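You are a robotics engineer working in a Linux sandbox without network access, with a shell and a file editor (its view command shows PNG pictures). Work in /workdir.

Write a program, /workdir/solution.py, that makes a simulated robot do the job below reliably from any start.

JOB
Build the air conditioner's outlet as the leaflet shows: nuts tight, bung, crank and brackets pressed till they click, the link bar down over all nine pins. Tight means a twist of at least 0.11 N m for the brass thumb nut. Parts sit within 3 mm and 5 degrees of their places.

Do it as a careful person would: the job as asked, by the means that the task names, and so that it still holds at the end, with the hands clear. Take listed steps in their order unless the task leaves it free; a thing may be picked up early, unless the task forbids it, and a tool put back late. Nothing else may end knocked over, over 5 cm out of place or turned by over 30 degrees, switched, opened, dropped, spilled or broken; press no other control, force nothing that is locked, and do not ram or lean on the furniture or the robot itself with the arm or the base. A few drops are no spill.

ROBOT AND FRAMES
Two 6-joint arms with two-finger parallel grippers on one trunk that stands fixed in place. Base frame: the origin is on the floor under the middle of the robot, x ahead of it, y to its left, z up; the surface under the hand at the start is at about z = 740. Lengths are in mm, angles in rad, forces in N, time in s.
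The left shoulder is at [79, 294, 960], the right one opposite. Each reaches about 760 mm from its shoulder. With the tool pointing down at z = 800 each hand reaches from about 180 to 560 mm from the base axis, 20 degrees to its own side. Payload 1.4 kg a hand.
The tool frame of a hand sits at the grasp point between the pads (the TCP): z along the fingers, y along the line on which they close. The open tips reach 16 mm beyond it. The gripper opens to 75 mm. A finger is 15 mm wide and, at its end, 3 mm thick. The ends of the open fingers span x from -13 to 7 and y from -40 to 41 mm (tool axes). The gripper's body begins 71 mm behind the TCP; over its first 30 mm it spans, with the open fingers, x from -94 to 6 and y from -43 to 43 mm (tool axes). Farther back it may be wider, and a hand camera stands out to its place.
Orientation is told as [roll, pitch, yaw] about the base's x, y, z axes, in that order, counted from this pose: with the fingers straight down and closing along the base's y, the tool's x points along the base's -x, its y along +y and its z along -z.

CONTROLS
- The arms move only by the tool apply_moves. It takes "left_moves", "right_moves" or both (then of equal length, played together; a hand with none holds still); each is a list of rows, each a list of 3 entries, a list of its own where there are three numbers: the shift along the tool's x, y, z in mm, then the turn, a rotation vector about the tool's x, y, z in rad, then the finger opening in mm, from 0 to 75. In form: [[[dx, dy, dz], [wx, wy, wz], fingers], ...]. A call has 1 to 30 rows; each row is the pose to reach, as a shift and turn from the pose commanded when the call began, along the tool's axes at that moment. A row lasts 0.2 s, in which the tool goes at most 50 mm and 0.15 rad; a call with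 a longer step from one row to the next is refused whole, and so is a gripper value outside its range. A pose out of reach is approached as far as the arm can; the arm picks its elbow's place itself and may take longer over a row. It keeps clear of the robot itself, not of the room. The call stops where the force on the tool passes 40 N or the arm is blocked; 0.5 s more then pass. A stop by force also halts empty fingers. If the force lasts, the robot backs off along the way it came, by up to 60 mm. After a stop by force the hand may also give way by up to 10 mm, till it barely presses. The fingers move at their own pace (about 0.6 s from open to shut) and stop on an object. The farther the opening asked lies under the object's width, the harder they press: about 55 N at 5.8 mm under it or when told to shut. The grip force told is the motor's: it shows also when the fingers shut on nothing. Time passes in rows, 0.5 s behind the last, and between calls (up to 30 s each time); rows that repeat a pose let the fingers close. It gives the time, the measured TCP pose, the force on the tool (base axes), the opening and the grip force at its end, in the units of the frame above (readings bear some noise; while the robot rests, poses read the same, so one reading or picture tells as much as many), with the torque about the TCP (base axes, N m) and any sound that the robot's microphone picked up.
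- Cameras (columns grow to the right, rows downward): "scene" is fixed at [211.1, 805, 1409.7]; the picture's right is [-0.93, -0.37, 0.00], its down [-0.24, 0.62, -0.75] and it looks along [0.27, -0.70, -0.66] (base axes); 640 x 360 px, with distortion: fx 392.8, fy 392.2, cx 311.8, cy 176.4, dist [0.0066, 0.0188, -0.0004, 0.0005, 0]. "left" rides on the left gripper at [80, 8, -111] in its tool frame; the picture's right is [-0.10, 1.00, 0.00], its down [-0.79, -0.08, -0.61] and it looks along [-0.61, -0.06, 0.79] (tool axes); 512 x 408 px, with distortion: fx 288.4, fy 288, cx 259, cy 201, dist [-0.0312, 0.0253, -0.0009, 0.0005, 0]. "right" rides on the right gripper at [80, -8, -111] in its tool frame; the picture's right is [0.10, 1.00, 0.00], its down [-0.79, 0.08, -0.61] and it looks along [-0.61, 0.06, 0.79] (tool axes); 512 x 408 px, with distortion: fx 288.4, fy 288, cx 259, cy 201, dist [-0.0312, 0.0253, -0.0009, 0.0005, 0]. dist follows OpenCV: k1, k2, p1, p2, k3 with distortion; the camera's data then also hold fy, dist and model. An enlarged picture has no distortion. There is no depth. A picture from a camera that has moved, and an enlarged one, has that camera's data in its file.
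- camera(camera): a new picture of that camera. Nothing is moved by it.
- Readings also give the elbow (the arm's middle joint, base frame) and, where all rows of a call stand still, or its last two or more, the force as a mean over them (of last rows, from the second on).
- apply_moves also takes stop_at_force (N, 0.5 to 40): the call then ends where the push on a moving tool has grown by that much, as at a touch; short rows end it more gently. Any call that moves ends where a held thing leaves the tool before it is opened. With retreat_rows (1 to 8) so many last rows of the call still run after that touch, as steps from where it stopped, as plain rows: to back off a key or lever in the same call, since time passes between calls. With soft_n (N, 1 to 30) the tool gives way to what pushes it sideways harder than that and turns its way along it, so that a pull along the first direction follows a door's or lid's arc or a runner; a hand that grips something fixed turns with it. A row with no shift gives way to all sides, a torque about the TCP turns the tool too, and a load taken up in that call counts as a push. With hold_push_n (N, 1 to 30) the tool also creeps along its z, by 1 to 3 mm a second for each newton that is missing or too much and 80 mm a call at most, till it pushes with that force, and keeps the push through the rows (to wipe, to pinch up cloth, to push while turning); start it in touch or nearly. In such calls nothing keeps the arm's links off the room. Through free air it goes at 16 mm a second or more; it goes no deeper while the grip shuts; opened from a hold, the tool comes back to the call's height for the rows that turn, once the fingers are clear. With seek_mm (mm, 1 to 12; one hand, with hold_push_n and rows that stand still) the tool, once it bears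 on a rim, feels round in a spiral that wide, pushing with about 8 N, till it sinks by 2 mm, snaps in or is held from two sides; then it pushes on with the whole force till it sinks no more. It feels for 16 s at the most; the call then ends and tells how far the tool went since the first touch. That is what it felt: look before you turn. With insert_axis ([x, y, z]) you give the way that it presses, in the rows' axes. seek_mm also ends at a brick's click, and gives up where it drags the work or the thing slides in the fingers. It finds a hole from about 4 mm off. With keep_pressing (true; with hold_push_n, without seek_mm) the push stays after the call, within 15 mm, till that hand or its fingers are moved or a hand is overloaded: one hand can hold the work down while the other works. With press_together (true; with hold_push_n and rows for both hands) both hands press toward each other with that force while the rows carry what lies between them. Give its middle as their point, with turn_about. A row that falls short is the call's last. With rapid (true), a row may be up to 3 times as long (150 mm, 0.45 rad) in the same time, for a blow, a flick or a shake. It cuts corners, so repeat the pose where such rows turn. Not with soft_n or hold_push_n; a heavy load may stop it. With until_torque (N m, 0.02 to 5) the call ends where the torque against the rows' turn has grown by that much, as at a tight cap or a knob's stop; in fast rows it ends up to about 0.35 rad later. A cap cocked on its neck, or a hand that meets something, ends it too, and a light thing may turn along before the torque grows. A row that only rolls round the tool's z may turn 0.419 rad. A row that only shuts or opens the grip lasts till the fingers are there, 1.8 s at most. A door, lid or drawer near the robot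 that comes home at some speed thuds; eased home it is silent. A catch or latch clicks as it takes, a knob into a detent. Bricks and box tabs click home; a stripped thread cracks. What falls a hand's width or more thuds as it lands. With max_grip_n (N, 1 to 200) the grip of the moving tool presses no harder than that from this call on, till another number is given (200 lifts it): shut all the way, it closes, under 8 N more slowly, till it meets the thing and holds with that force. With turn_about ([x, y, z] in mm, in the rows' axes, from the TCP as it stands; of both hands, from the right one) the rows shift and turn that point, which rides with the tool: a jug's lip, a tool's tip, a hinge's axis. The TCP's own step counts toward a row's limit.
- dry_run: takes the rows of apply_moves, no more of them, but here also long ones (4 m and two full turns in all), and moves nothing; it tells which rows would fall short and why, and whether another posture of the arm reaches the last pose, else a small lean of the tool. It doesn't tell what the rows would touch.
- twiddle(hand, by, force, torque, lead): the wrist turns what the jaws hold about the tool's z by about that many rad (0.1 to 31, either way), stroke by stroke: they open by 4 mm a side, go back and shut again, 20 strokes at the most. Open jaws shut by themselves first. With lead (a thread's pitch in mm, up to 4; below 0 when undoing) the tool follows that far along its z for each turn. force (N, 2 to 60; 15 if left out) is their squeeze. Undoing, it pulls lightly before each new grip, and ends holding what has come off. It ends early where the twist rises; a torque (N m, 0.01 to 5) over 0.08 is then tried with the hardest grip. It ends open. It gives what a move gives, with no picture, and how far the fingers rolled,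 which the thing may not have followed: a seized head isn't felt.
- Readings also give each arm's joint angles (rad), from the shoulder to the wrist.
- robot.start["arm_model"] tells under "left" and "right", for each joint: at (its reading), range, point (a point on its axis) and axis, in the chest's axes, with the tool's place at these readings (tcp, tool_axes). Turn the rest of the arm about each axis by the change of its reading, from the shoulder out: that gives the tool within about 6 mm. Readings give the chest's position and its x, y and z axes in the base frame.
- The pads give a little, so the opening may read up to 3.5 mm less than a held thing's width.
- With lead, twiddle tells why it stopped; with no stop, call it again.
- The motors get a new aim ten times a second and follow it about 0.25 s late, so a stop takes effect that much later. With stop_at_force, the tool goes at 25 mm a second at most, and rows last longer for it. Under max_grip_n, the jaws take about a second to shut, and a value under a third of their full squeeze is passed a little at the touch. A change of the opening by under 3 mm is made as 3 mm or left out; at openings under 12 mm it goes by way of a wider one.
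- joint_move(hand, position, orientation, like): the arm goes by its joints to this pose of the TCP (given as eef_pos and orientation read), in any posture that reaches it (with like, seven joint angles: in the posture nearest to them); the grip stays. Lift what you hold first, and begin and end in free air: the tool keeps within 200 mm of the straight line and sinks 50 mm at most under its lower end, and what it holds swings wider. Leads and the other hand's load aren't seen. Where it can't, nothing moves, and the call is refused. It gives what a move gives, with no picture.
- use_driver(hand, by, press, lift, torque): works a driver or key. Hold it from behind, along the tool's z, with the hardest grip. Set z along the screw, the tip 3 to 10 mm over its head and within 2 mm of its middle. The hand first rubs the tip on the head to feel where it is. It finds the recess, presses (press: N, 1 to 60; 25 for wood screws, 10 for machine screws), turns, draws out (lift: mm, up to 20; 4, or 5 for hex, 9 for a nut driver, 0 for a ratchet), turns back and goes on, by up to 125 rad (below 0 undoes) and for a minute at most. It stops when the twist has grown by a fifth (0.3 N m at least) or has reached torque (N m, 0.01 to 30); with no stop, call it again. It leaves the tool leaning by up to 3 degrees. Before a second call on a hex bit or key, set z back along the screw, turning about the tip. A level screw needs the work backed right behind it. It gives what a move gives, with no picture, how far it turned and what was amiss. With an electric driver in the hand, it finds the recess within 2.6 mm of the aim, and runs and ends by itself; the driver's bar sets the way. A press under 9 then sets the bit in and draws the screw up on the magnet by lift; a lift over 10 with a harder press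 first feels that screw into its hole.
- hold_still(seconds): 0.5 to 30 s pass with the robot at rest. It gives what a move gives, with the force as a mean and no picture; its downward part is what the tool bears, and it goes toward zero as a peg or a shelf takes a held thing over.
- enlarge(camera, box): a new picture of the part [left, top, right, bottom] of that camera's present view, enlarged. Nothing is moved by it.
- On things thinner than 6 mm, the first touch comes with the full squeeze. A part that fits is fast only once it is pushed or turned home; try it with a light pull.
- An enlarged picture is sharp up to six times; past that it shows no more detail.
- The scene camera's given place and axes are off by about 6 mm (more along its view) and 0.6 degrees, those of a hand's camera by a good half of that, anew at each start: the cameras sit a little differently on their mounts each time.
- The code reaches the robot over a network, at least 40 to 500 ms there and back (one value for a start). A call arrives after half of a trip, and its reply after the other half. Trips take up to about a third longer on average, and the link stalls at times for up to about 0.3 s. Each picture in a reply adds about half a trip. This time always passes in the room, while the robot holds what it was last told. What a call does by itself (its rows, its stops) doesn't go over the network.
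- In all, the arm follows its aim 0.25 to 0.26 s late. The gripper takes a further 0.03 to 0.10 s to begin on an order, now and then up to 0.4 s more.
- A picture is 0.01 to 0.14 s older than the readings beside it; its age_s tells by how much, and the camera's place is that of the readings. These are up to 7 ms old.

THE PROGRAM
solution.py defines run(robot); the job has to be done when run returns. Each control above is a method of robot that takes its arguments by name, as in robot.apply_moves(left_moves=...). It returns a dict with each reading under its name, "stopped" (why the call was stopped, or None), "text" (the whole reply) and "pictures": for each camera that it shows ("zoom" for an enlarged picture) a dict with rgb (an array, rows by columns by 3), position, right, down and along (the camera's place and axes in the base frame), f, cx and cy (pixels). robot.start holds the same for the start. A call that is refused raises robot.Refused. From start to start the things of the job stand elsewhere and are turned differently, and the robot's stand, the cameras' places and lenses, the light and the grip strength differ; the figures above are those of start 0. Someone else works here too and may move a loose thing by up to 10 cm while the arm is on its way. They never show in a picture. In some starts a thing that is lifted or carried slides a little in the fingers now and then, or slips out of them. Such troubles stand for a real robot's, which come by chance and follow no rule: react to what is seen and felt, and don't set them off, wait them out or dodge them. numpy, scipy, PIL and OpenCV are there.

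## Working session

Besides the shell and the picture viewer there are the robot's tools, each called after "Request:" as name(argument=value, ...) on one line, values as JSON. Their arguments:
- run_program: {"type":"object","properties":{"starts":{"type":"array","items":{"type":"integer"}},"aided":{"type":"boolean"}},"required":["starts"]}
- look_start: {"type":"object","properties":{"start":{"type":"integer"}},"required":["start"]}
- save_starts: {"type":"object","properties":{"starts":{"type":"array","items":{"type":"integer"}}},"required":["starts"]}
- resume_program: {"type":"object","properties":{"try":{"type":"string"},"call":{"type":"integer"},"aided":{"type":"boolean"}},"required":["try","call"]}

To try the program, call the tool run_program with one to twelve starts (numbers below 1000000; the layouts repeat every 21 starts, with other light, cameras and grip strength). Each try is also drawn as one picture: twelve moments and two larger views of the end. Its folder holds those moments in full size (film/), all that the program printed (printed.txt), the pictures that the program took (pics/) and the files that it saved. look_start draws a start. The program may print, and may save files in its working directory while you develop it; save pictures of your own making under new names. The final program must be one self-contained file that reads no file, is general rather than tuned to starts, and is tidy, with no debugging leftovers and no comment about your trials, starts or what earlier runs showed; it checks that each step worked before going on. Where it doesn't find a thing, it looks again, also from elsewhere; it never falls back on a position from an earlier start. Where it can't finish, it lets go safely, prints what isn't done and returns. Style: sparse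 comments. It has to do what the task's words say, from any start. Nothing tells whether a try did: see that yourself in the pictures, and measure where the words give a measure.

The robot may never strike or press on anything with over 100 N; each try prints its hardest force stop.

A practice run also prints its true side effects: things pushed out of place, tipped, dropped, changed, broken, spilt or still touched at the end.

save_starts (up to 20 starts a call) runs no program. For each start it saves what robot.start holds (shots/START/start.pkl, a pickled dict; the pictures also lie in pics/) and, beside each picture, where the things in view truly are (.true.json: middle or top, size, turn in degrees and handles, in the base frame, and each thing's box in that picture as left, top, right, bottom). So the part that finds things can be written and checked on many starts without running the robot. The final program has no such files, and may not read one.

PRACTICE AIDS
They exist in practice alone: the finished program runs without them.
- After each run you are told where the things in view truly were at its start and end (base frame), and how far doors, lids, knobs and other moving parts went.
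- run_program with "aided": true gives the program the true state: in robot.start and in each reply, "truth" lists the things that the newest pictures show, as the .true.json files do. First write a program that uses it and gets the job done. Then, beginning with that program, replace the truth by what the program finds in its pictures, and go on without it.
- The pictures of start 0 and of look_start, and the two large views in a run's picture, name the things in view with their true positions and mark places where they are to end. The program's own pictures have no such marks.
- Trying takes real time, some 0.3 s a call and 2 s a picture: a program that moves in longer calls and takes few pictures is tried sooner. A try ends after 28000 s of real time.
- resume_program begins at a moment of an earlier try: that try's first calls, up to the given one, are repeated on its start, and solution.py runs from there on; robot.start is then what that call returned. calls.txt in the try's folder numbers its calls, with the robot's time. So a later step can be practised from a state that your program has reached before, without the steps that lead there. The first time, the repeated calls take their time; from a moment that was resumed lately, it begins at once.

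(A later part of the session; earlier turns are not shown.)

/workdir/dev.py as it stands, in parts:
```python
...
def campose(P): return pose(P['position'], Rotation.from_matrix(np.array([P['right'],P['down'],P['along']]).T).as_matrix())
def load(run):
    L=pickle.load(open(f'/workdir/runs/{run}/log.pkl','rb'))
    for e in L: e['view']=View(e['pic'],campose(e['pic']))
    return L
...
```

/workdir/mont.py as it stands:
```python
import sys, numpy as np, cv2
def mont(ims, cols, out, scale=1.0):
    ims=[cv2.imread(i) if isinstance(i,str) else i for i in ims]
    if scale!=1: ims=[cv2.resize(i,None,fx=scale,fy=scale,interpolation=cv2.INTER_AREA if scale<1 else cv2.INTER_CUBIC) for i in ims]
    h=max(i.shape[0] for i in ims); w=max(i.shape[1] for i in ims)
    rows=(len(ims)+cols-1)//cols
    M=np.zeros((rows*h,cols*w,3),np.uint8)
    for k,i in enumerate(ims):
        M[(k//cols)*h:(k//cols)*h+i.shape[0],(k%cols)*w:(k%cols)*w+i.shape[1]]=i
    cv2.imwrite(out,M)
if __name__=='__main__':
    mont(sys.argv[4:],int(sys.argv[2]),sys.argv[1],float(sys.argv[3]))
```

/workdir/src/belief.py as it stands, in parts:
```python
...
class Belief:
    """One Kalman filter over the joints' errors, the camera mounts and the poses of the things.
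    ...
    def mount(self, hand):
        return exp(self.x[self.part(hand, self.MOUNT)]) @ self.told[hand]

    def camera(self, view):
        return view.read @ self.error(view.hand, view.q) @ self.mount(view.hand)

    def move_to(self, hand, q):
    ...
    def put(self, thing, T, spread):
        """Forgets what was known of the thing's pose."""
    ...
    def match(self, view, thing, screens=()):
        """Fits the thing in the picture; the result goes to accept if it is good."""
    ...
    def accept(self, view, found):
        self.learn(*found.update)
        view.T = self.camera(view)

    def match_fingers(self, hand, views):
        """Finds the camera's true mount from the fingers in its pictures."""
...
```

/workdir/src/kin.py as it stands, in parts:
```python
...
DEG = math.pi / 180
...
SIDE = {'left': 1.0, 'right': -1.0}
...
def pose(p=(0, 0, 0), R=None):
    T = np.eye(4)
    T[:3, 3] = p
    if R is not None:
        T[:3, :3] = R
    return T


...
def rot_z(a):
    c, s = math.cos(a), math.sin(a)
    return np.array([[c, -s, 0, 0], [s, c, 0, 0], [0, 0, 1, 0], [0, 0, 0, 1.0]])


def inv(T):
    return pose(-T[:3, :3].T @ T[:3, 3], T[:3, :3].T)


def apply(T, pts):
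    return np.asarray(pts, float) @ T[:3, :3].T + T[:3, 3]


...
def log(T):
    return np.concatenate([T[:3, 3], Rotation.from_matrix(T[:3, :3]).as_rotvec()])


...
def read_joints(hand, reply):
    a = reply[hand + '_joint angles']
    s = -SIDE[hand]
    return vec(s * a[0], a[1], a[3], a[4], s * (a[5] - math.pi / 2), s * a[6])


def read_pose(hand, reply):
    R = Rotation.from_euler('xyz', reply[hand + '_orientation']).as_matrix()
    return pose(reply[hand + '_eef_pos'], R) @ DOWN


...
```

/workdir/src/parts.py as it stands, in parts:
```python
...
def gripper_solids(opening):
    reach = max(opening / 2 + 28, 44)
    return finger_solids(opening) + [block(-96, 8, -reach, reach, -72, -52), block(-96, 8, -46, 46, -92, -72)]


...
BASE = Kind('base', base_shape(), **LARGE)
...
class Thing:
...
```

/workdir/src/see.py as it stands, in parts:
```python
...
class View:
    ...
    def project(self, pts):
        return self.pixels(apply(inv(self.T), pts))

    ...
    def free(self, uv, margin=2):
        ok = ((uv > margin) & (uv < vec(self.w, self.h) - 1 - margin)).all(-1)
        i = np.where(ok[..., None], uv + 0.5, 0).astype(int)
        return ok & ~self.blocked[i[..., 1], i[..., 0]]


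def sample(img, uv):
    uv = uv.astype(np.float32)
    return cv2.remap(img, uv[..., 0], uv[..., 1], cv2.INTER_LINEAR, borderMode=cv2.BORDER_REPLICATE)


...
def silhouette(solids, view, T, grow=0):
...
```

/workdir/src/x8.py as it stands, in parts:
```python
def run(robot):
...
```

```bash
cd /workdir && cat src/xs.py src/x8.py; cat dev.py
```

```text
import pickle
np.set_printoptions(precision=2,suppress=True,linewidth=170)
OUT=open('out.txt','w')
def say(*a): print(*a,file=OUT,flush=True)
def tool(p,yaw=0,pitch=0,roll=0): return pose(p)@rot_z(yaw*DEG)@rot_y(-pitch*DEG)@rot_x(roll*DEG)@DOWN
NPIC=[0]
def snap(view,items,name):
    im=(255*(view.raw[:,:,::-1]/255.)**.75).astype(np.uint8); NPIC[0]+=1
    for i,(s,T) in enumerate(items):
        _,uv,n,_,c=edge_points(s,view,T)
        for p in uv[::2]: cv2.circle(im,tuple(np.round(p*8).astype(int)),5,[(0,0,255),(0,255,0),(255,0,255),(0,255,255)][i%4],-1,cv2.LINE_AA,3)
    cv2.putText(im,f'{NPIC[0]} {name}',(4,400),0,.5,(0,255,255),1); cv2.imwrite(f'v{NPIC[0]:03d}.jpg',im)
FLAT=(4,4,.3,.3,.3,4)
class Lab:
    def __init__(s,robot,base):
        s.r=robot; s.B=Belief(robot.start); s.A={h:Arm(robot,h,s.B) for h in SIDE}; s.base=Thing(BASE); s.seated=[]
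        s.B.put(s.base,pose((base[0],base[1],740))@rot_z(base[2]*DEG),(2,2,.2,.05,.05,1))
        for h in sorted(SIDE,key=lambda h:abs(s.A[h].read[1,3])): s.park(s.A[h])
    def park(s,a): s.go(a,tool([250,420*SIDE[a.hand],980],30*SIDE[a.hand]))
    def go(s,a,T,stir=0,op=None):
        q=joints(a.hand,a.aim(T)); assert q is not None and slack(a.hand,a.aim(T))>0,('unreachable',T[:3,3],q); a.swing([q],stir,op)
    def calib(s,a):
        g=SIDE[a.hand]; s.go(a,tool([400,150*g,980],-10*g,10),2,75); v=a.look(); s.see(v,s.base)
        s.go(a,tool([420,100*g,900],-10*g,10),4); v=a.look(); V=[v]+[a.look(apply(a.pose(),[(0,38*k,4)]),4) for k in(-1,1)]
        a.fingers(20); V.append(a.look(apply(a.pose(),[(0,0,4)]),3)); say('fingers',s.B.match_fingers(a.hand,V)); s.see(v,s.base)
    def screens(s,v,but=None):
        a=s.A[v.hand]; L=[(k.shape,s.base.T@T) for k,T in s.seated]
        if a.held: L.append((a.held.kind.shape,a.pose()@a.grasp))
        if but is not s.base: L.append((BASE.shape,s.base.T))
        return L
    def see(s,v,t,name=None):
        f=s.B.match(v,t,s.screens(v,t)); ok=f.score>.4 and f.amount>5
        say('  see',t.kind.name,'%.2f/%d'%(f.score,f.amount),f.update[2]/MM_DEG)
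        if ok: s.B.accept(v,f)
        if name: snap(v,[(t.kind.shape,t.T)],name)
        return ok
    def thing(s,kind,T): t=Thing(kind); s.B.put(t,T,FLAT if kind not in(BUNG,NUT) else FLAT[:5]+(.1,)); return t
    def box(s,t,T=None,m=10):
        c=apply(t.T if T is None else T,t.kind.shape.corners[::3]); return np.vstack([c+m*e for e in np.vstack([np.eye(3),-np.eye(3)])])
    def pick(s,a,t,G,width,**how):
        "G: tool in the part's frame"
        s.go(a,raised(t.T@G@shift(z=-25),60),3,min(75,width+22)); s.see(a.look(s.box(t,m=20),3),t,'pre')
        a.line(t.T@G@shift(z=-28),10,6); s.see(a.look(s.box(t)),t,'near')
        a.line(t.T@G,4,10); s.see(a.look(s.box(t)),t,'at'); say('grasp err',log(inv(t.T@G)@a.pose())/MM_DEG)
        a.grasp=inv(a.pose())@t.T; a.fingers(0,4,**how); a.held=t; say('closed',a.width,a.reply[a.hand+'_grip_force'],a.reply.get('sound'))
        a.line(raised(a.pose(),20),5); a.line(raised(a.pose(),45),15,2); s.inhand(a,None,(2,1,2,3,5,5),'lifted')
    def inhand(s,a,v,sig,name=None):
        t=a.held; v=v or a.look(s.box(t,a.pose()@a.grasp,5)); T0=v.T; v.T=s.B.mount(a.hand)
        pv=inv(a.grasp); S=np.diag((vec(*sig)*MM_DEG)**2)
        f=locate(t.kind.shape,v,a.grasp,S,pv,dark=t.kind.dark)
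        say('  hand',t.kind.name,'%.2f/%d'%(f.score,f.amount),log(f.T@inv(a.grasp))/MM_DEG)
        if f.score>.4: a.grasp=f.T
        v.T=T0
        if name: snap(v,[(t.kind.shape,a.pose()@a.grasp),(BASE.shape,s.base.T)],name)
    def target(s,a,seat,up,round_=False):
        T=raised(s.base.T@seat,up)
        if round_:
            d=inv(T)@a.pose()@a.grasp; T=T@rot_z(math.atan2(d[1,0]-d[0,1],d[0,0]+d[1,1]))
        return T@inv(a.grasp)
    def off(s,a,seat): return log(inv(s.base.T@seat)@a.pose()@a.grasp)/MM_DEG
    def both(s,a,seat,name,sig=(.5,.3,.5,.5,1,.5)):
        v=a.look(np.vstack([s.box(a.held,a.pose()@a.grasp,12),s.box(a.held,s.base.T@seat,12)]),3.5); s.see(v,s.base); s.inhand(a,v,sig,name); say(name,'off',s.off(a,seat),'F',a.force)
    def hover(s,a,seat,up,round_=False):
        s.go(a,raised(s.base.T@seat,up+45)@inv(a.grasp),3); s.B.loosen(s.base,(1,1,0,0,0,.3)); s.see(a.look(),s.base)
        a.line(s.target(a,seat,up+10,round_),8,6); s.see(a.look(),s.base); s.both(a,seat,'high')
        a.line(s.target(a,seat,up,round_),3,12); s.both(a,seat,'hover')
    def extra(s,a):
        t=a.reply['text'].split('\n'); return [l for l in t if not l.startswith(('left_','right_','chest','time','left joints','right joints'))]
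    def check(s,a,kind,seat,name='check'):
        t=Thing(kind); s.B.put(t,s.base.T@seat,(2,2,3,2,2,.1 if kind in(BUNG,NUT) else 5)); s.B.loosen(s.base,(2,2,0,0,0,.5)); s.see(a.look(),s.base)
        v=a.look(s.box(t,m=15),4); s.see(v,s.base); s.see(v,t,name); say(name,log(inv(s.base.T@seat)@t.T)/MM_DEG,'base',s.base.T[:2,3],heading(s.base.T)/DEG); return t
def run(robot):
    L=Lab(robot,(472,30,-88)); a=L.A['right']; L.calib(a)
    # motor
    m=L.thing(MOTOR,pose((234,-189,740))@rot_z(165*DEG)); seat=shift(158,13,3.9)
    L.pick(a,m,tool((0,0,19),180),28)
    L.hover(a,seat,19)
    for z in (14,10,6,2,0,-2):
        a.line(L.target(a,seat,z),2,2); say(z,L.off(a,seat),a.force,L.extra(a))
    L.both(a,seat,'down'); a.fingers(45,3); a.held=None; a.line(raised(a.pose(),50),10,2)
    L.check(a,MOTOR,seat); L.seated.append((MOTOR,seat))
    # nut
    n=L.thing(NUT,pose((471,-210,755))); seat=shift(184,13,23.3)@rot_z(88*DEG)
    L.pick(a,n,tool((0,0,20),0),20)
    L.hover(a,seat,18,True)
    for z in (15,13,11,9,7):
        a.line(L.target(a,seat,z,True),1,3); say(z,L.off(a,seat),a.force,L.extra(a))
        if a.force[2]>6: break
    L.both(a,seat,'down')
    for k in range(6):
        a.note(robot.twiddle(hand='right',by=6.3 if k==0 else 19,force=15,lead=0.8,torque=0.15)); a.sent=a.read; a.opening=a.width
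        say('twiddle',a.reply['time'],a.pose()[:3,3],a.reply['stopped'],L.extra(a)); a.held=None
        t=L.check(a,NUT,seat@shift(z=6))
import pickle,sys,glob,json,os
from mont import mont
for _f in ['kin','see']+[m for m in ['parts','belief'] if os.path.exists(f'/workdir/src/{m}.py')]: exec(open(f'/workdir/src/{_f}.py').read())
np.set_printoptions(precision=2,suppress=True,linewidth=170)
def campose(P): return pose(P['position'], Rotation.from_matrix(np.array([P['right'],P['down'],P['along']]).T).as_matrix())
def load(run):
    L=pickle.load(open(f'/workdir/runs/{run}/log.pkl','rb'))
    for e in L: e['view']=View(e['pic'],campose(e['pic']))
    return L
def draw(view,items,k=2,outline=False,gain=1.0,crop=None):
    im=view.raw[:,:,::-1]
    if gain!=1: im=(255*(im/255.)**(1/gain)).astype(np.uint8)
    im=cv2.resize(im,None,fx=k,fy=k,interpolation=cv2.INTER_CUBIC)
    for i,(s,T) in enumerate(items):
        _,uv,n,_,c=edge_points(s,view,T,outline)
        for p in uv: cv2.circle(im,tuple(np.round(((p+.5)*k-.5)*8).astype(int)),6,[(0,0,255),(0,255,0),(255,0,255),(0,255,255)][i%4],-1,cv2.LINE_AA,3)
    if crop is not None: im=im[int(crop[1]*k):int(crop[3]*k),int(crop[0]*k):int(crop[2]*k)]
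    return im
def grid(view,box=None,k=3,step=10,gain=1.0):
    if box is None: box=(0,0,view.w,view.h)
    im=view.raw[box[1]:box[3],box[0]:box[2],::-1]
    if gain!=1: im=(255*(im/255.)**(1/gain)).astype(np.uint8)
    im=cv2.resize(im,None,fx=k,fy=k,interpolation=cv2.INTER_CUBIC)
    for x in range(-(-box[0]//step)*step,box[2],step):
        for y in range(-(-box[1]//step)*step,box[3],step):
            p=(int((x-box[0]+.5)*k),int((y-box[1]+.5)*k)); big=x%(5*step)==0 and y%(5*step)==0
            cv2.circle(im,p,2 if big else 1,(0,0,255),-1)
            if big: cv2.putText(im,f'{x},{y}',(p[0]+3,p[1]-3),0,0.4,(0,255,255),1)
    return im
def ortho(view,T,x0,x1,y0,y1,k=4,step=10,gain=1.0):
    xs,ys=np.meshgrid(np.arange(x0,x1,1/k),np.arange(y1,y0,-1/k))
    im=sample(view.raw,view.project(apply(T,np.stack([xs,ys,0*xs],-1))))[:,:,::-1].copy()
    if gain!=1: im=(255*(im/255.)**(1/gain)).astype(np.uint8)
    for x in range(-(-x0//step)*step,x1,step):
        for y in range(-(-y0//step)*step,y1,step):
            p=(int((x-x0)*k),int((y1-y)*k)); big=x%(5*step)==0 and y%(5*step)==0
            cv2.circle(im,p,2 if big else 1,(0,0,255),-1)
            if big: cv2.putText(im,f'{x},{y}',(p[0]+3,p[1]-3),0,0.4,(0,200,255),1)
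    return im
def gripmask(L):
    for h in SIDE:
        V=[e for e in L if e['hand']==h and e['pic'].get('dist') is not None]
        if not V: continue
        a=np.array([e['view'].img.max(2) for e in V]); m=(np.percentile(a,85,axis=0)<85).astype(np.uint8)
        m=cv2.morphologyEx(m,cv2.MORPH_OPEN,np.ones((3,3))); m=cv2.morphologyEx(m,cv2.MORPH_CLOSE,np.ones((9,9)))
        m=cv2.dilate(m,np.ones((9,9))); v0=V[0]['view']
        for e in L:
            if e['hand']!=h: continue
            v=e['view']; uv=np.stack(np.meshgrid(np.arange(v.w),np.arange(v.h)),-1)
            v.blocked=sample(m*255,(uv-v.c)/v.f*v0.f+v0.c)>100
def refine(make,par,groups,free=None,reaches=(6,4,3,2,2),dark=0,outline=False,sig=2.0,verbose=True,psig=None,tone=None):
    """groups: list of [views, T]; refines the shape's numbers and all T together"""
    free=list(par) if free is None else free; p0=dict(par); par=dict(par); m=len(free)
    for reach in reaches:
        S=make(**par); dP=[]
        for n in free:
            E=make(**{**par,n:par[n]+1e-3}).edges
            dP.append((E[S.of,:3]+S.at[:,None]*(E[S.of,3:6]-E[S.of,:3])-S.points)/1e-3)
        dP=np.stack(dP,2); N=m+6*len(groups); rows=[]
        for gi,(views,T) in enumerate(groups):
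            for v in views:
                k,uv,n,ln,c=edge_points(S,v,T,outline)
                if not len(k): continue
                d,g=edge_search(v.img if tone is None else tone(v),uv,n,reach,np.where(S.rim[k],1 if dark<=0 else -1,dark*c))
                C=inv(v.T)@T; X=apply(C,S.points[k]); a=n*v.f/X[:,2:]
                a=np.column_stack([a,-(a*X[:,:2]).sum(1)/X[:,2]])@C[:3,:3]
                rows.append((gi,np.column_stack([np.einsum('ij,ijk->ik',a,dP[k]),a,np.cross(S.points[k],a)]),d,np.minimum(ln/6,1)*g*g/(g*g+9)))
        x=np.zeros(N); ps=vec(10,10,10,.1,.1,.1) if psig is None else np.array(psig)
        for spread in (.6*reach,.4*reach,.3*reach,.3*reach):
            H=np.diag(np.r_[np.full(m,1/sig**2),np.tile(1/ps**2,len(groups))]); b=np.zeros(N); b[:m]=[(p0[n]-par[n])/sig**2 for n in free]; rs=[]
            for gi,J,d,w0 in rows:
                ix=np.r_[:m,m+6*gi:m+6*gi+6]; r=d-J@x[ix]; w=w0/(1+(r/spread)**2)**2/max(spread,.7)**2
                H[np.ix_(ix,ix)]+=J.T@(J*w[:,None]); b[ix]+=J.T@(w*d); rs.append(np.abs(r)[w0>.1*w0.max()])
            x=np.linalg.solve(H,b)
        for i,n in enumerate(free): par[n]+=x[i]
        for gi,g in enumerate(groups): g[1]=g[1]@exp(x[m+6*gi:m+6*gi+6])
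    sd=np.sqrt(np.diag(np.linalg.inv(H)))
    if verbose: print('med res %.2f'%np.median(np.concatenate(rs)),' '.join(f'{n}={par[n]:.2f}({sd[i]:.2f})' for i,n in enumerate(free)))
    return par
```

```bash
cd /workdir && cat runs/012_start8/out.txt | cut -c1-260; ls runs/012_start8; cat runs/012_start8/calls.txt | tail -30
```

```text
  see base 0.99/223 [16.41 -2.44 -2.92  0.39 -0.63 -3.86]
fingers False
  see base 0.99/255 [-1.5   2.56  0.79  0.24 -0.11  0.11]
  see motor 0.93/181 [ 0.71 -1.77  0.61  0.19  0.07  0.7 ]
  see motor 0.83/236 [ 0.6  -0.55 -0.1   0.   -0.69 -0.03]
  see motor 0.64/224 [ 0.61  0.99 -0.19  0.21  0.25 -0.28]
grasp err [ 0.9  -0.99 -0.1   0.39 -0.08  0.13]
closed 26.6 49.7 None
  hand motor 0.75/234 [-0.11 -1.58  0.85 -0.16 -0.93  0.02]
  see base 0.98/138 [-4.62  5.26 -1.29  0.03  0.04  0.22]
  see base 0.97/158 [ 0.81 -0.25  0.25 -0.04 -0.09 -0.06]
  see base 0.92/151 [ 0.24 -0.15 -0.16 -0.06  0.04 -0.05]
  hand motor 0.58/173 [ 1.49  0.76  1.03 -0.29 -0.2  -0.28]
high off [ 0.52 -2.97 27.92 -0.39  0.36  0.12] F [-1.4 -1.  -0.6]
  see base 0.88/132 [-0.3   0.45 -0.34 -0.06  0.04  0.03]
  hand motor 0.68/181 [ 0.91  0.4   0.12 -0.2   0.27  0.2 ]
hover off [-0.6  -1.77 18.96 -0.19  0.04  0.05] F [-2.1 -1.5  0.4]
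14 [-0.33  0.04 15.38 -0.18  0.07  0.06] [-2.9 -2.3  1.4] []
10 [-0.62  0.09 10.29 -0.17  0.07  0.06] [-2.8 -1.6  0.4] []
6 [-0.92 -0.25  6.9  -0.11  0.12  0.06] [-3.1 -3.   0.4] []
2 [-0.34 -0.31  1.6   0.01  0.17 -0.05] [2.6 1.6 0. ] []
0 [-0.24 -0.6  -0.7   0.01  0.17 -0.05] [2.2 2.6 0.4] []
-2 [ 0.05 -0.61 -1.09  0.01  0.17 -0.05] [-1.8 -0.2  1.8] []
  see base 0.82/106 [-0.2  -0.02 -0.02  0.06  0.13 -0.16]
  hand motor 0.71/197 [ 0.62 -0.11 -0.69  0.02  0.    0.02]
down off [-0.69 -0.71 -0.12  0.15  0.14  0.03] F [-1.8 -0.2  1.8]
  see base 0.94/183 [-2.16 -0.68  0.26  0.02 -0.01 -0.67]
  see base 0.78/143 [ 0.15 -0.07  0.29  0.04  0.02 -0.03]
  see motor 0.81/149 [-3.84 -1.02  0.63 -0.48 -0.01 -0.24]
check [-0.05  0.09  0.53  0.   -0.43  0.42] base [470.08  29.88] -87.9354746463941
  see nut 1.00/56 [ 1.45 -1.36  1.33  0.03 -0.43  0.18]
  see nut 0.93/107 [-0.45 -0.12  1.06 -0.06 -0.33  0.65]
  see nut 0.96/113 [-0.14  0.3   0.98 -0.08 -0.2   0.41]
grasp err [0.66 0.12 0.03 0.05 0.4  0.24]
closed 18.2 50.1 None
  hand nut 0.62/72 [-0.24 -0.06 -0.94 -0.   -0.19  0.74]
  see base 0.99/199 [-2.47  0.46  0.04  0.11  0.15 -0.04]
  see base 0.98/205 [-0.8   1.14 -0.45  0.05 -0.03  0.14]
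  see base 0.91/45 [-0.07  0.22 -0.19 -0.01  0.   -0.02]
  hand nut 0.68/59 [-0.73  0.32 -0.27 -0.07  0.14 -0.12]
high off [ 0.7  -1.11 29.32 -0.16 -0.06  0.17] F [0.3 0.4 0.8]
  see base 0.97/36 [ 0.51  0.24  0.24 -0.02 -0.09 -0.01]
  hand nut 0.68/60 [-0.02 -0.01  0.01 -0.01 -0.03 -0.07]
hover off [-1.78 -0.45 16.96 -0.19  0.19  0.22] F [ 2.7  1.1 -0.4]
15 [-0.67 -0.31 15.44 -0.15  0.03  0.19] [ 0.7 -0.6 -0.1] []
13 [-0.56 -0.41 12.76 -0.14  0.08  0.19] [2.  0.2 0. ] []
11 [-0.14 -0.38 11.55 -0.03  0.02  0.2 ] [-0.8 -0.5  1. ] []
9 [-0.15 -0.11  8.96 -0.14  0.08  0.25] [-3.9 -1.9  0.3] []
7 [-0.07  0.09  8.36 -0.13  0.19  0.25] [-4.4 -1.3  0.9] []
  see base 0.97/38 [-0.17 -0.08 -0.09 -0.04  0.03 -0.03]
  hand nut 0.93/59 [-0.02 -0.01  0.   -0.06  0.02  0.06]
down off [ 0.24  0.12  8.31 -0.07  0.09  0.15] F [-4.4 -1.3  0.9]
twiddle 126.1 [ 492.17 -151.18  787.71] the arm has no room for the strokes ['fingers rolled: 1.152', 'strokes: 4', 'stopped: the arm has no room for the strokes']
  see base 0.93/142 [ 3.14  1.71 -1.42 -0.27 -0.11  0.34]
  see base 0.59/53 [-0.2  -0.09  0.15  0.03  0.02  0.02]
  see nut 0.82/70 [ 3.53  1.47 -0.51  0.03  0.11  0.37]
check [-0.05 -0.23 -0.53  0.01  0.12 -0.28] base [471.16  31.59] -88.35913353381909
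twiddle 150.5 [ 492.4  -157.49  788.51] the arm has no room for the strokes ['fingers rolled: 0.052', 'strokes: 3', 'stopped: the arm has no room for the strokes']
  see base 0.90/126 [ 2.17 -2.11 -0.89 -0.08 -0.04  0.14]
  see base 0.51/55 [-0.32  0.13 -0.02  0.05  0.04  0.03]
  see nut 0.74/73 [ 2.63 -1.39 -0.03  0.07 -0.41 -0.15]
check [ 0.17  0.29  0.03  0.06 -0.35 -0.29] base [471.89  30.31] -88.0764537485387
twiddle 174.0 [ 493.28 -162.67  788.69] the arm has no room for the strokes ['fingers rolled: 0.052', 'strokes: 3', 'stopped: the arm has no room for the strokes']
  see base 0.89/125 [ 1.47 -0.62 -0.14  0.02 -0.01  0.27]
  see base 0.50/61 [-0.38 -0.06  0.11  0.02  0.06  0.04]
  see nut 0.68/82 [ 2.51 -0.06  0.75  0.01 -0.17  0.01]
check [ 0.17  0.49  0.67  0.01 -0.14 -0.33] base [472.55  29.63] -87.75073959031118
twiddle 190.8 [ 492.92 -165.78  785.17] the grip shut on nothing ['fingers rolled: 0.0', 'strokes: 0', 'stopped: the grip shut on nothing']
  see base 0.88/128 [ 0.71  4.22 -0.13  0.03  0.01  0.52]
  see base 0.45/59 [-0.15  0.17  0.06  0.05  0.02 -0.02]
  see nut 0.73/93 [ 2.5   4.42 -0.1  -0.14 -0.42 -0.28]
check [ 0.11 -0.05 -0.38 -0.14 -0.36 -0.57] base [472.58  32.85] -87.18480426244996
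twiddle 194.0 [ 492.41 -166.54  785.09] the jaws are shut, and hold nothing ['fingers rolled: 0.0', 'strokes: 0', 'stopped: the jaws are shut, and hold nothing']
  see base 0.88/124 [-0.   -0.06 -0.19  0.01  0.    0.03]
  see base 0.47/59 [-0.13  0.13  0.04  0.04  0.01 -0.03]
  see nut 0.77/91 [ 0.19  0.08 -0.06 -0.16 -0.41 -0.46]
check [ 0.13  0.12 -0.06 -0.15 -0.37 -0.18] base [472.05  32.75] -87.01539130862581
twiddle 197.3 [ 492.35 -166.54  785.17] the jaws are shut, and hold nothing ['fingers rolled: 0.0', 'strokes: 0', 'stopped: the jaws are shut, and hold nothing']
  see base 0.88/124 [ 0.13 -0.05 -0.1   0.01 -0.01  0.02]
  see base 0.50/59 [-0.1   0.12  0.05  0.03  0.01 -0.04]
  see nut 0.77/89 [ 0.22  0.11  0.04 -0.14 -0.36 -0.45]
check [ 0.12  0.16  0.03 -0.13 -0.32 -0.15] base [471.65  32.64] -86.87806826007333
calls.txt
film
film.png
out.txt
pics
printed.txt
solution.py
v001.jpg
v002.jpg
v003.jpg
v004.jpg
v005.jpg
v006.jpg
v007.jpg
v008.jpg
v009.jpg
v010.jpg
v011.jpg
v012.jpg
v013.jpg
v014.jpg
v015.jpg
v016.jpg
v017.jpg
v018.jpg
v019.jpg
v020.jpg
v021.jpg
50 80.2 s camera
51 83.5 s apply_moves
52 83.8 s camera
53 84.2 s enlarge
54 88.4 s apply_moves
55 88.7 s enlarge
56 91.0 s apply_moves
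57 93.0 s apply_moves
58 95.0 s apply_moves
59 97.0 s apply_moves
60 99.0 s apply_moves
61 99.2 s enlarge
62 126.1 s twiddle
63 126.4 s camera
64 126.9 s enlarge
65 150.5 s twiddle
66 150.8 s camera
67 151.2 s enlarge
68 174.0 s twiddle
69 174.3 s camera
70 174.8 s enlarge
71 190.8 s twiddle
72 191.0 s camera
73 191.5 s enlarge
74 194.0 s twiddle
75 194.3 s camera
76 194.8 s enlarge
77 197.3 s twiddle
78 197.5 s camera
79 198.0 s enlarge
```

View /workdir/v/a.png

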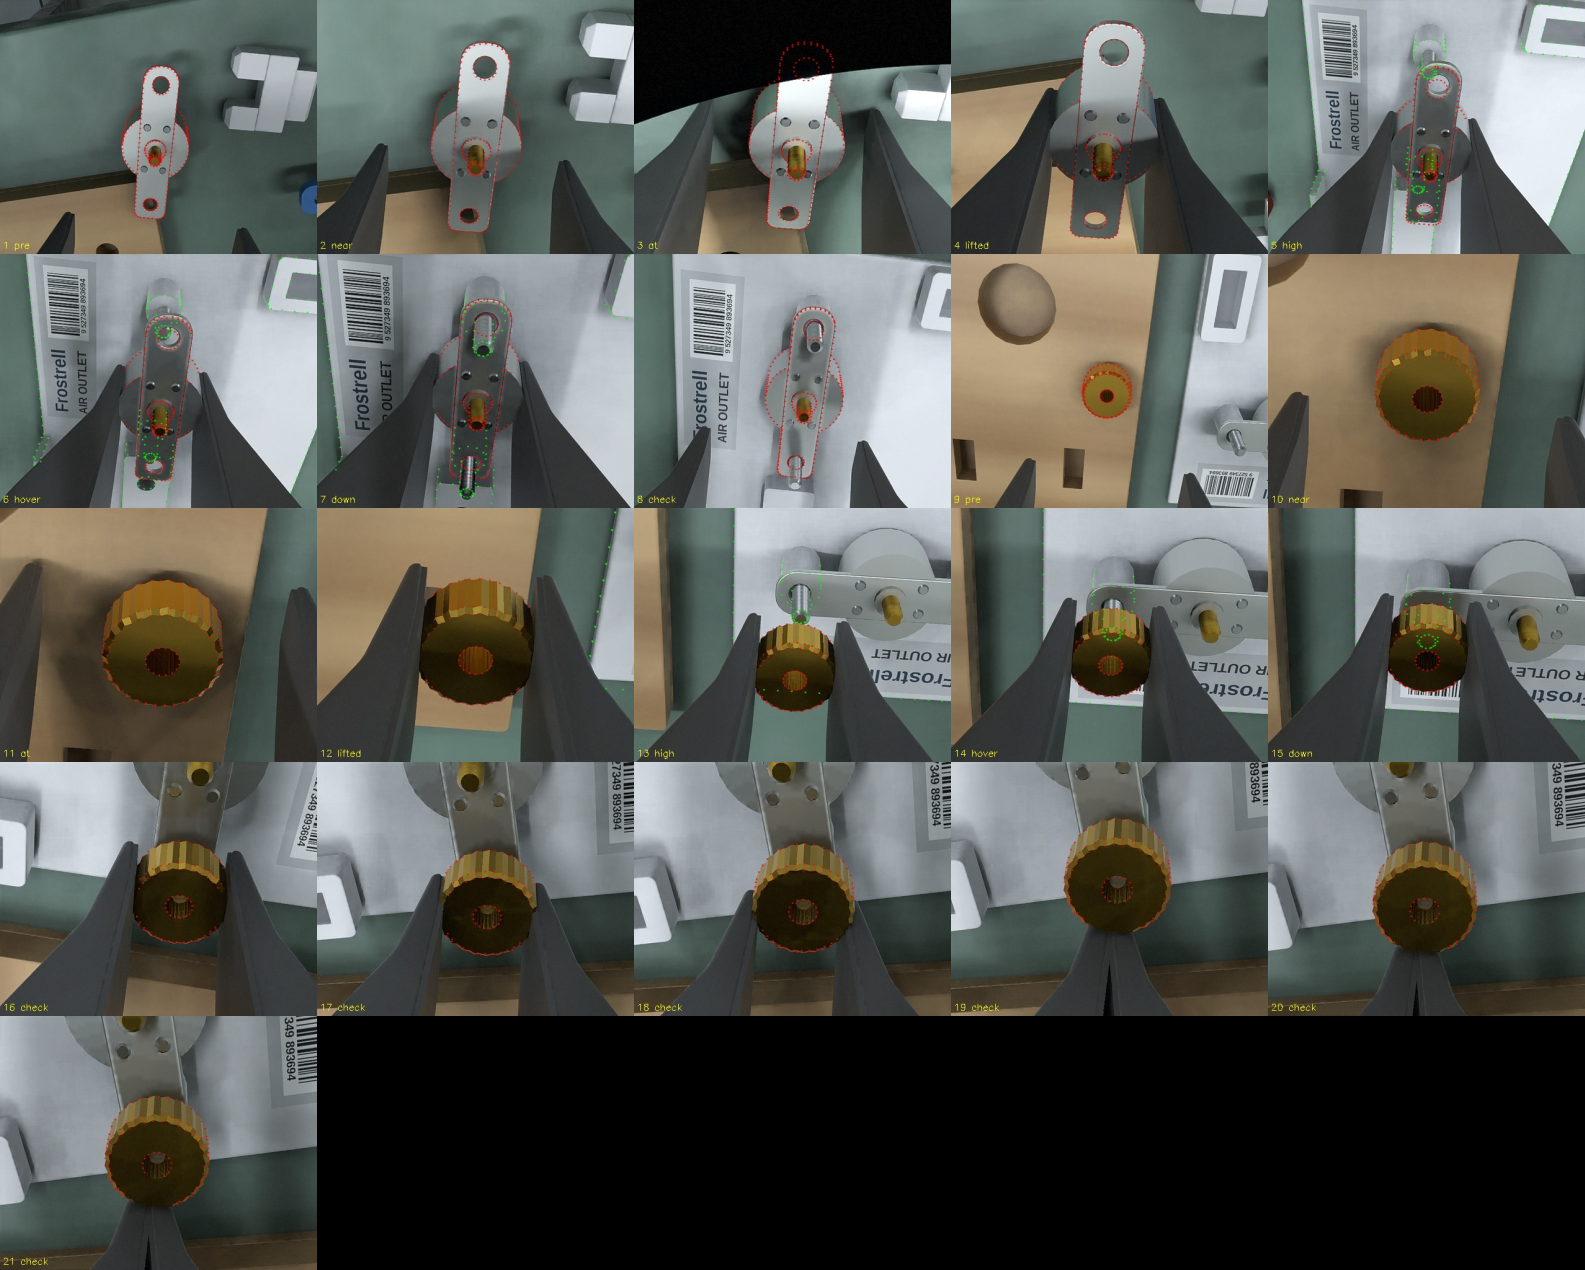

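View /workdir/start0/pics/000_scene.png

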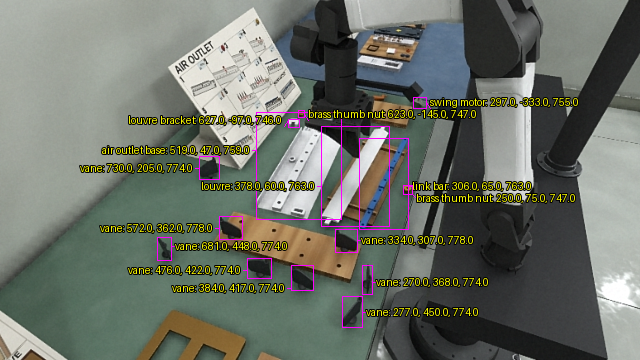

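```bash
cd /workdir && ls v | head -50; ls shots/8 shots/8/pics; python - <<'E'
import json,glob
for s in range(20):
    d={}
    for f in sorted(glob.glob(f'shots/{s}/pics/*.true.json')):
        J=json.load(open(f)); J=J if isinstance(J,list) else J.get('things',J)
        for t in J:
            p=t.get('middle') or t.get('top')
            d[(t['name'],tuple(p))]=t
    if s==0: print(list(d.values())[0])
    print(s,'; '.join(f"{k[0].split()[-1]} {k[1][0]:.0f},{k[1][1]:.0f},{k[1][2]:.0f}" for k,t in sorted(d.items()) if k[0].split()[-1] in('base','bracket','bung','nut','motor','crank')))
E
```

```text
a.png
b.png
c.png
shots/8:
pics
start.pkl

shots/8/pics:
000_left.json
000_left.png
000_left.true.json
000_right.json
000_right.png
000_right.true.json
000_scene.json
000_scene.png
000_scene.true.jsonTraceback (most recent call last):
  File "<stdin>", line 8, in <module>
TypeError: 'NoneType' object is not iterable
```

```bash
cd /workdir && head -c 1200 shots/8/pics/000_scene.true.json; echo; sed -n 1,46p src/xl.py
```

```text
{"time_s": 0.0, "things": [{"name": "air outlet base", "centre": [472.0, 30.0, 759.0], "size": [410.0, 126.0, 38.0], "yaw": -88.0, "tilt": 0, "foot_top_z": [740.0, 778.0], "box": [257, 74, 381, 162]}, {"name": "vane", "centre": [272.0, 462.0, 774.0], "size": [18.0, 47.0, 67.0], "yaw": -134.0, "tilt": 0, "foot_top_z": [740.0, 807.0], "box": [217, 225, 225, 240]}, {"name": "vane", "centre": [217.0, 97.0, 774.0], "size": [18.0, 47.0, 67.0], "yaw": 12.0, "tilt": 0, "foot_top_z": [740.0, 807.0], "box": [329, 190, 341, 200]}, {"name": "vane", "centre": [582.0, 216.0, 774.0], "size": [18.0, 47.0, 67.0], "yaw": -162.0, "tilt": 0, "foot_top_z": [740.0, 807.0], "box": [248, 102, 257, 114]}, {"name": "vane", "centre": [342.0, 466.0, 774.0], "size": [18.0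, 47.0, 67.0], "yaw": -168.0, "tilt": 0, "foot_top_z": [740.0, 807.0], "box": [203, 207, 218, 217]}, {"name": "vane", "centre": [604.0, 457.0, 774.0], "size": [18.0, 47.0, 67.0], "yaw": -149.0, "tilt": 0, "foot_top_z": [740.0, 807.0], "box": [173, 128, 185, 143]}, {"name": "vane", "centre": [535.0, 457.0, 774.0], "size": [18.0, 47.0, 67.0], "yaw": -161.0, "tilt": 0, "foot_top_z": [740.0, 807.0], "box": [181, 148, 195, 162]}, {"name": "vane", "
import pickle, time
def campose(P): return pose(P['position'], Rotation.from_matrix(np.array([P['right'],P['down'],P['along']]).T).as_matrix())
def tool(p,yaw=0,pitch=0,roll=0): return pose(p)@rot_z(yaw*DEG)@rot_y(-pitch*DEG)@rot_x(roll*DEG)@DOWN
class X:
    def __init__(s,robot):
        s.r=robot; st=robot.start; s.last=st; s.log=[]
        s.cmd={h:read_pose(h,st) for h in SIDE}
        s.op={h:min(75,st[h+'_opening']) for h in s.cmd}
        s.mount={h:inv(read_pose(h,st))@campose(st['pictures'][h]) for h in SIDE} if 'left' in st.get('pictures',{}) else None
    def play(s,h,Ts,op=None,quiet=True,**k):
        if op is None: op=s.op[h]
        s.op[h]=op
        while Ts:
            a,Ts=Ts[:22],Ts[22:]
            rows=[[list(d[:3]),list(d[3:]),op] for d in (log(inv(s.cmd[h])@T) for T in a)]
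            r=s.r.apply_moves(**{h+'_moves':rows},**k); s.last=r
            s.cmd[h]=a[-1]; M=read_pose(h,r)
            if not quiet: print('go',h,np.round(a[-1][:3,3]),len(a),'t',r['time'],r['stopped'],'err',np.round(M[:3,3]-a[-1][:3,3],1),round(gap(M,a[-1])[1]/DEG,1),r[h+'_force'],r[h+'_opening'],r[h+'_grip_force'],r.get('sound',''))
            if r['stopped'] or gap(M,a[-1])[0]>12: s.cmd[h]=M; break
        return r
    def go(s,h,T,op=None,hold=2,**k):
        qa=joints(h,s.cmd[h]); qb=joints(h,T)
        if qa is None: qa=read_joints(h,s.last)
        for n in range(1,200):
            Ts=[forward(h,qa+(qb-qa)*(i/n)) for i in range(n+1)]
            if all(g[0]<40 and g[1]<0.135 for g in (gap(a,b) for a,b in zip(Ts,Ts[1:]))): break
        return s.play(h,Ts[1:]+[T]*hold,op,**k)
    def line(s,h,T,op=None,v=30,hold=1,**k):
        A=s.cmd[h]; d=log(inv(A)@T); n=int(max(np.linalg.norm(d[:3])/v,np.linalg.norm(d[3:])/0.12))+1
        return s.play(h,[A@exp(d*(i+1)/n) for i in range(n)]+[T]*hold,op,**k)
    def pic(s,h,box=None,name='',pt=None,k=3):
        if pt is not None:
            c=apply(inv(read_pose(h,s.last)@s.mount[h]),pt); u=259+288.4*c[0]/c[2]; v=201+288*c[1]/c[2]
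            u=np.clip(u,256/k,512-256/k); v=np.clip(v,204/k,408-204/k); box=[u-256/k,v-204/k,u+256/k,v+204/k]
        if box is None: r=s.r.camera(camera=h); P=r['pictures'][h]
        else: r=s.r.enlarge(camera=h,box=box); P=r['pictures']['zoom']
        s.log.append(dict(name=name,hand=h,pic=P,read={k:v for k,v in s.last.items() if k not in('pictures','text')},truth=r.get('truth')))
        return P
    def viewpose(s,h,pt,dist,yaw=0,pitch=0,roll=0,up=15):
        T=tool((0,0,0),yaw,pitch,roll); c=apply(T@s.mount[h],dist*vec(0,-math.sin(up*DEG),math.cos(up*DEG)))
        return pose(np.array(pt)-c)@T
    def view(s,h,*a,**k):
        T=s.viewpose(h,*a,**k)
        if slack(h,T)<0.02: print('unreachable',a,joints(h,T)); return False
        s.go(h,T); return True
    def save(s): pickle.dump(s.log,open('log.pkl','wb'))
```

```bash
cd /workdir && cat > truth.py <<'E'
import json,glob,pickle,os
def things(s):
    d={}
    for f in sorted(glob.glob(f'/workdir/shots/{s}/pics/*.true.json')):
        for t in json.load(open(f))['things']: d[(t['name'],tuple(t['centre']))]=t
    for p in glob.glob(f'/workdir/runs/*_start{s}/log.pkl'):
        if '/008_' in p or '/013_' in p:
            for e in pickle.load(open(p,'rb')):
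                for t in e.get('truth') or []: d[(t['name'],tuple(t['centre']))]=t
    return list(d.values())
if __name__=='__main__':
    for s in range(20):
        print(s,'; '.join(f"{t['name'].split()[-1]} {t['centre'][0]:.0f},{t['centre'][1]:.0f},{t['centre'][2]:.0f} y{t['yaw']:.0f} t{t['tilt']}" for t in sorted(things(s),key=lambda t:t['name']) if t['name'].split()[-1] in('base','bracket','bung','nut','motor','crank')))
E
python truth.py
```

```text
0 base 519,47,759 y-87 t0; nut 250,75,747 y-150 t0; nut 623,-145,747 y91 t0; crank 419,-333,746 y102 t90; bung 480,-325,749 y137 t0; bracket 627,-97,746 y-72 t90; bracket 607,-339,746 y165 t90; motor 297,-333,755 y-46 t0
1 base 476,100,759 y-90 t0; nut 481,-186,762 y169 t0; nut 311,-156,762 y-171 t0; bung 399,-277,749 y-98 t0; bracket 302,-291,746 y61 t90; motor 591,-148,755 y-120 t0
2 base 692,9,759 y-88 t0; nut 711,-373,747 y-154 t0; nut 427,-233,747 y8 t0; crank 457,-400,746 y28 t90; bung 370,-388,749 y72 t0; bracket 753,-269,746 y0 t90; bracket 529,-390,746 y-82 t90; motor 371,-322,755 y-103 t0
3 base 575,-40,759 y-94 t0; nut 329,-150,747 y-83 t0; nut 507,-401,749 y1 t90; crank 312,-246,746 y-94 t90; bung 356,-435,749 y20 t0; bracket 782,-372,746 y-141 t90; bracket 483,-442,746 y-148 t90; motor 704,-170,755 y-70 t0
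4 base 547,-62,759 y91 t0; nut 352,-464,747 y1 t0; nut 361,-316,762 y147 t0; bung 271,-333,749 y113 t0; bracket 492,-350,762 y-7 t3; motor 650,-356,755 y-175 t0
5 base 501,59,759 y-96 t0; nut 588,-261,747 y-126 t0; nut 434,-314,747 y134 t0; bung 205,-94,749 y86 t0; bracket 379,-170,746 y110 t90; bracket 552,-335,746 y-138 t90; motor 296,-328,755 y31 t0
6 base 503,-26,759 y-90 t0; nut 391,-251,747 y-124 t0; nut 385,-410,747 y50 t0; crank 272,-318,753 y156 t90; bung 304,-211,749 y-128 t0; bracket 642,-274,746 y94 t90; bracket 503,-419,746 y143 t90; motor 627,-125,755 y55 t0
7 base 568,-46,759 y-87 t0; nut 435,-279,749 y178 t90; nut 685,-258,747 y-151 t0; bung 445,-424,749 y169 t0; bracket 322,-360,746 y53 t90; bracket 373,-429,746 y-148 t90; motor 309,-191,755 y97 t0
8 base 472,30,759 y-88 t0; nut 587,-8,747 y-6 t0; nut 471,-210,762 y-104 t0; bung 570,-57,749 y-141 t0; bracket 240,-349,746 y114 t90; motor 234,-189,755 y165 t0
9 base 509,117,759 y-90 t0; nut 620,-40,747 y145 t0; nut 532,-310,747 y175 t0; bung 251,-218,749 y37 t0; bracket 475,-123,746 y177 t90; bracket 300,-300,746 y-24 t90; motor 674,-161,755 y-125 t0
10 base 469,-39,759 y-90 t0; nut 242,-399,762 y65 t0; nut 368,-368,762 y89 t0; bung 322,-438,749 y-94 t0; bracket 611,-365,746 y-177 t90; motor 421,-342,759 y-85 t0
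11 base 470,51,759 y-92 t0; nut 394,-350,747 y-176 t0; nut 208,-100,747 y-100 t0; bung 213,-231,749 y1 t0; bracket 608,-306,746 y99 t90; motor 219,-309,755 y-162 t0
12 base 539,119,759 y-89 t0; nut 542,-150,762 y3 t0; nut 350,-304,747 y-1 t0; bung 592,-278,749 y50 t0; bracket 248,-280,746 y-1 t90; motor 686,-253,755 y-77 t0
13 base 504,-15,759 y-90 t0; nut 541,-386,747 y122 t0; nut 273,-307,747 y-42 t0; bung 636,-237,749 y-63 t0; bracket 257,-165,746 y132 t90; motor 716,-298,755 y61 t0
14 base 526,100,759 y-90 t0; nut 584,-279,747 y157 t0; nut 472,-283,747 y138 t0; bung 389,-281,749 y122 t0; bracket 626,71,746 y40 t90; motor 554,-187,759 y-91 t0
15 base 576,100,759 y-90 t0; nut 418,-296,747 y-29 t0; nut 710,-224,747 y157 t0; bung 506,-292,749 y153 t0; bracket 349,-118,746 y36 t90; motor 341,-299,755 y81 t0
16 base 516,69,759 y-90 t0; nut 653,-284,747 y-17 t0; bung 444,-169,749 y-124 t0; bracket 718,-298,746 y138 t90; bracket 622,-46,746 y-122 t90; motor 365,-329,755 y-71 t0
17 base 576,100,759 y-90 t0; nut 424,-236,762 y-87 t0; nut 671,-118,747 y21 t0; bung 694,-271,749 y-155 t0; bracket 327,-152,746 y-21 t90; motor 489,-269,755 y-154 t0
18 base 476,100,759 y-90 t0; nut 314,-286,747 y133 t0; nut 386,-67,747 y125 t0; bung 214,78,749 y73 t0; bracket 488,-278,746 y178 t90; motor 373,-288,755 y178 t0
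19 base 521,31,759 y-87 t0; nut 265,-325,747 y-165 t0; bung 497,-248,752 y-90 t90; bracket 648,-13,746 y82 t90; bracket 633,-286,746 y-31 t90; motor 398,-364,755 y-118 t0
```

```bash
cd /workdir && cat t_belief.py; cat src/x4.py; cat mont.py
```

```text
from dev import *
import time
class Kind:
    def __init__(s,shape,blur,scale_blur=0,dark=0): s.shape=shape; s.blur=np.array(blur); s.scale_blur=scale_blur; s.dark=dark
class Thing:
    def __init__(s,kind): s.kind=kind
BASE=Kind(base_shape(),(.15,.15,.15,.05,.05,.03))
def prep(run):
    L=load(run); told={}
    for e in L:
        h=e['hand']; v=e['view']; v.hand=h
        if h not in told: told[h]=inv(read_pose(h,e['read']))@campose(e['pic'])
        v.read=campose(e['pic'])@inv(told[h]); v.q=read_joints(h,e['read']); v.opening=e['read'][h+'_opening']
    return L,told
def startof(run): return pickle.load(open('shots/%s/start.pkl'%run.split('start')[1],'rb'))
def block_view(B,v):
    v.T=B.mount(v.hand); v.blocked=silhouette(gripper_solids(v.opening),v,np.eye(4),3)
if __name__=='__main__':
  for run in sys.argv[1:]:
    L,told=prep(run); B=Belief(startof(run))
    for h in SIDE:
        V=[e['view'] for e in L if e['hand']==h and e['name'] in('g75','gz75','gz20')]
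        print(h,B.match_fingers(h,V),B.x[B.part(h,B.MOUNT)]/MM_DEG)
    tr=[t for t in L[0]['truth'] if t['name']=='air outlet base'][0]; base=Thing(BASE); B.put(base,pose(tr['centre'][:2]+[740])@rot_z(tr['yaw']*DEG),(1,1,.2,.05,.05,1))
    out=[]
    for i,e in enumerate(L):
        v=e['view']
        if v.opening<5: continue
        block_view(B,v); B.move_to(v.hand,v.q); t=time.time(); f=B.match(v,base)
        if f.amount>10:
            out.append('%d:%.2f/%d %.1fs [%.1f %.2f]'%(i,f.score,f.amount,time.time()-t,np.linalg.norm(f.update[2][:3]),np.linalg.norm(f.update[2][3:])/DEG))
            if f.score>.5: B.accept(v,f)
    print(' '.join(out))
  ims=[]
  for i in (0,5,6,12):
    v=L[i]['view']; v.T=B.camera(v); im=draw(v,[(BASE.shape,base.T)],1,gain=1.5); im[v.blocked]=im[v.blocked]//2+np.array([80,0,0],np.uint8); ims.append(im)
  mont(ims,4,'v/a.png',.8)
def run(robot):
    x=X(robot)
    S=[(310,240,990,-40,0,0),(400,170,990,-80,-10,10),(480,40,1000,-50,20,20),(450,250,1000,-60,10,10),(420,440,1010,-80,-20,10),(370,320,980,120,0,-10),(460,390,990,110,-10,-10)]
    park=lambda h: tool([250,420*SIDE[h],980],30*SIDE[h])
    for h in sorted(SIDE,key=lambda h:abs(x.cmd[h][1,3])): x.go(h,park(h))
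    for h,s in SIDE.items():
        x.go(h,tool([400,150*s,980],-10*s,10),75); x.pic(h,name='base')
        x.go(h,tool([440,100*s,900],-10*s,10),75)
        for op in (75,45,20,0):
            x.play(h,[x.cmd[h]]*5,op); x.pic(h,name='g%d'%op)
            if op==75:
                for sg in (-1,1): x.pic(h,name='gz%d'%op,pt=apply(read_pose(h,x.last),(0,38*sg,4)),k=4)
            else: x.pic(h,name='gz%d'%op,pt=apply(read_pose(h,x.last),(0,0,4)),k=3)
        for p in S:
            x.go(h,tool([p[0],p[1]*s,p[2]],p[3]*s,p[4],p[5]*s),75,hold=3); x.pic(h,name='survey')
        x.go(h,park(h))
    x.save()
import sys, numpy as np, cv2
def mont(ims, cols, out, scale=1.0):
    ims=[cv2.imread(i) if isinstance(i,str) else i for i in ims]
    if scale!=1: ims=[cv2.resize(i,None,fx=scale,fy=scale,interpolation=cv2.INTER_AREA if scale<1 else cv2.INTER_CUBIC) for i in ims]
    h=max(i.shape[0] for i in ims); w=max(i.shape[1] for i in ims)
    rows=(len(ims)+cols-1)//cols
    M=np.zeros((rows*h,cols*w,3),np.uint8)
    for k,i in enumerate(ims):
        M[(k//cols)*h:(k//cols)*h+i.shape[0],(k%cols)*w:(k%cols)*w+i.shape[1]]=i
    cv2.imwrite(out,M)
if __name__=='__main__':
    mont(sys.argv[4:],int(sys.argv[2]),sys.argv[1],float(sys.argv[3]))
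```

```bash
cd /workdir && cat > off.py <<'E'
from dev import *
from truth import things
import time
def prep(run):
    L=load(run); told={}
    for e in L:
        h=e['hand']; v=e['view']; v.hand=h
        if h not in told: told[h]=inv(read_pose(h,e['read']))@campose(e['pic'])
        v.read=campose(e['pic'])@inv(told[h]); v.q=read_joints(h,e['read']); v.opening=e['read'][h+'_opening']
    return L
def startof(run): return pickle.load(open('/workdir/shots/%s/start.pkl'%run.split('start')[1],'rb'))
def block_view(B,v):
    v.T=B.mount(v.hand); v.blocked=silhouette(gripper_solids(v.opening),v,np.eye(4),3)
def calibrated(run):
    L=prep(run); B=Belief(startof(run))
    for h in SIDE: B.match_fingers(h,[e['view'] for e in L if e['hand']==h and e['name'] in('g75','gz75','gz20')])
    tr=[t for t in L[0]['truth'] if t['name']=='air outlet base'][0]; base=Thing(BASE); B.put(base,pose(tr['centre'][:2]+[740])@rot_z(tr['yaw']*DEG),(1,1,.2,.05,.05,1))
    V=[e['view'] for e in L if e['name'] in('base','survey')]
    for v in V:
        block_view(B,v); B.move_to(v.hand,v.q); f=B.match(v,base)
        if f.amount>10 and f.score>.5: B.accept(v,f)
    for v in V: v.T=B.camera(v)
    return B,base,V,L
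def mosaic(V,z=745,x0=150,x1=850,y0=-560,y1=640,k=1):
    ys,xs=np.meshgrid(np.arange(y1,y0,-1/k),np.arange(x1,x0,-1/k)); P=np.stack([xs,ys,0*xs+z],-1)
    best=np.zeros(xs.shape); im=np.zeros(xs.shape+(3,),np.uint8)
    for v in V:
        uv=v.project(P); r=v.T[:3,3]-P; w=(r[...,2]/np.linalg.norm(r,axis=2))*v.free(uv)*(apply(inv(v.T),P)[...,2]>30)
        m=w>best; im[m]=sample(v.raw,uv)[m]; best=np.maximum(best,w)
    return im[:,:,::-1].copy()
if __name__=='__main__':
    mont([mosaic(calibrated(r)[2]) for r in sys.argv[1:]],1,'v/a.png')
E
python off.py 008_start8 008_start4
```

```text
(no output)
```

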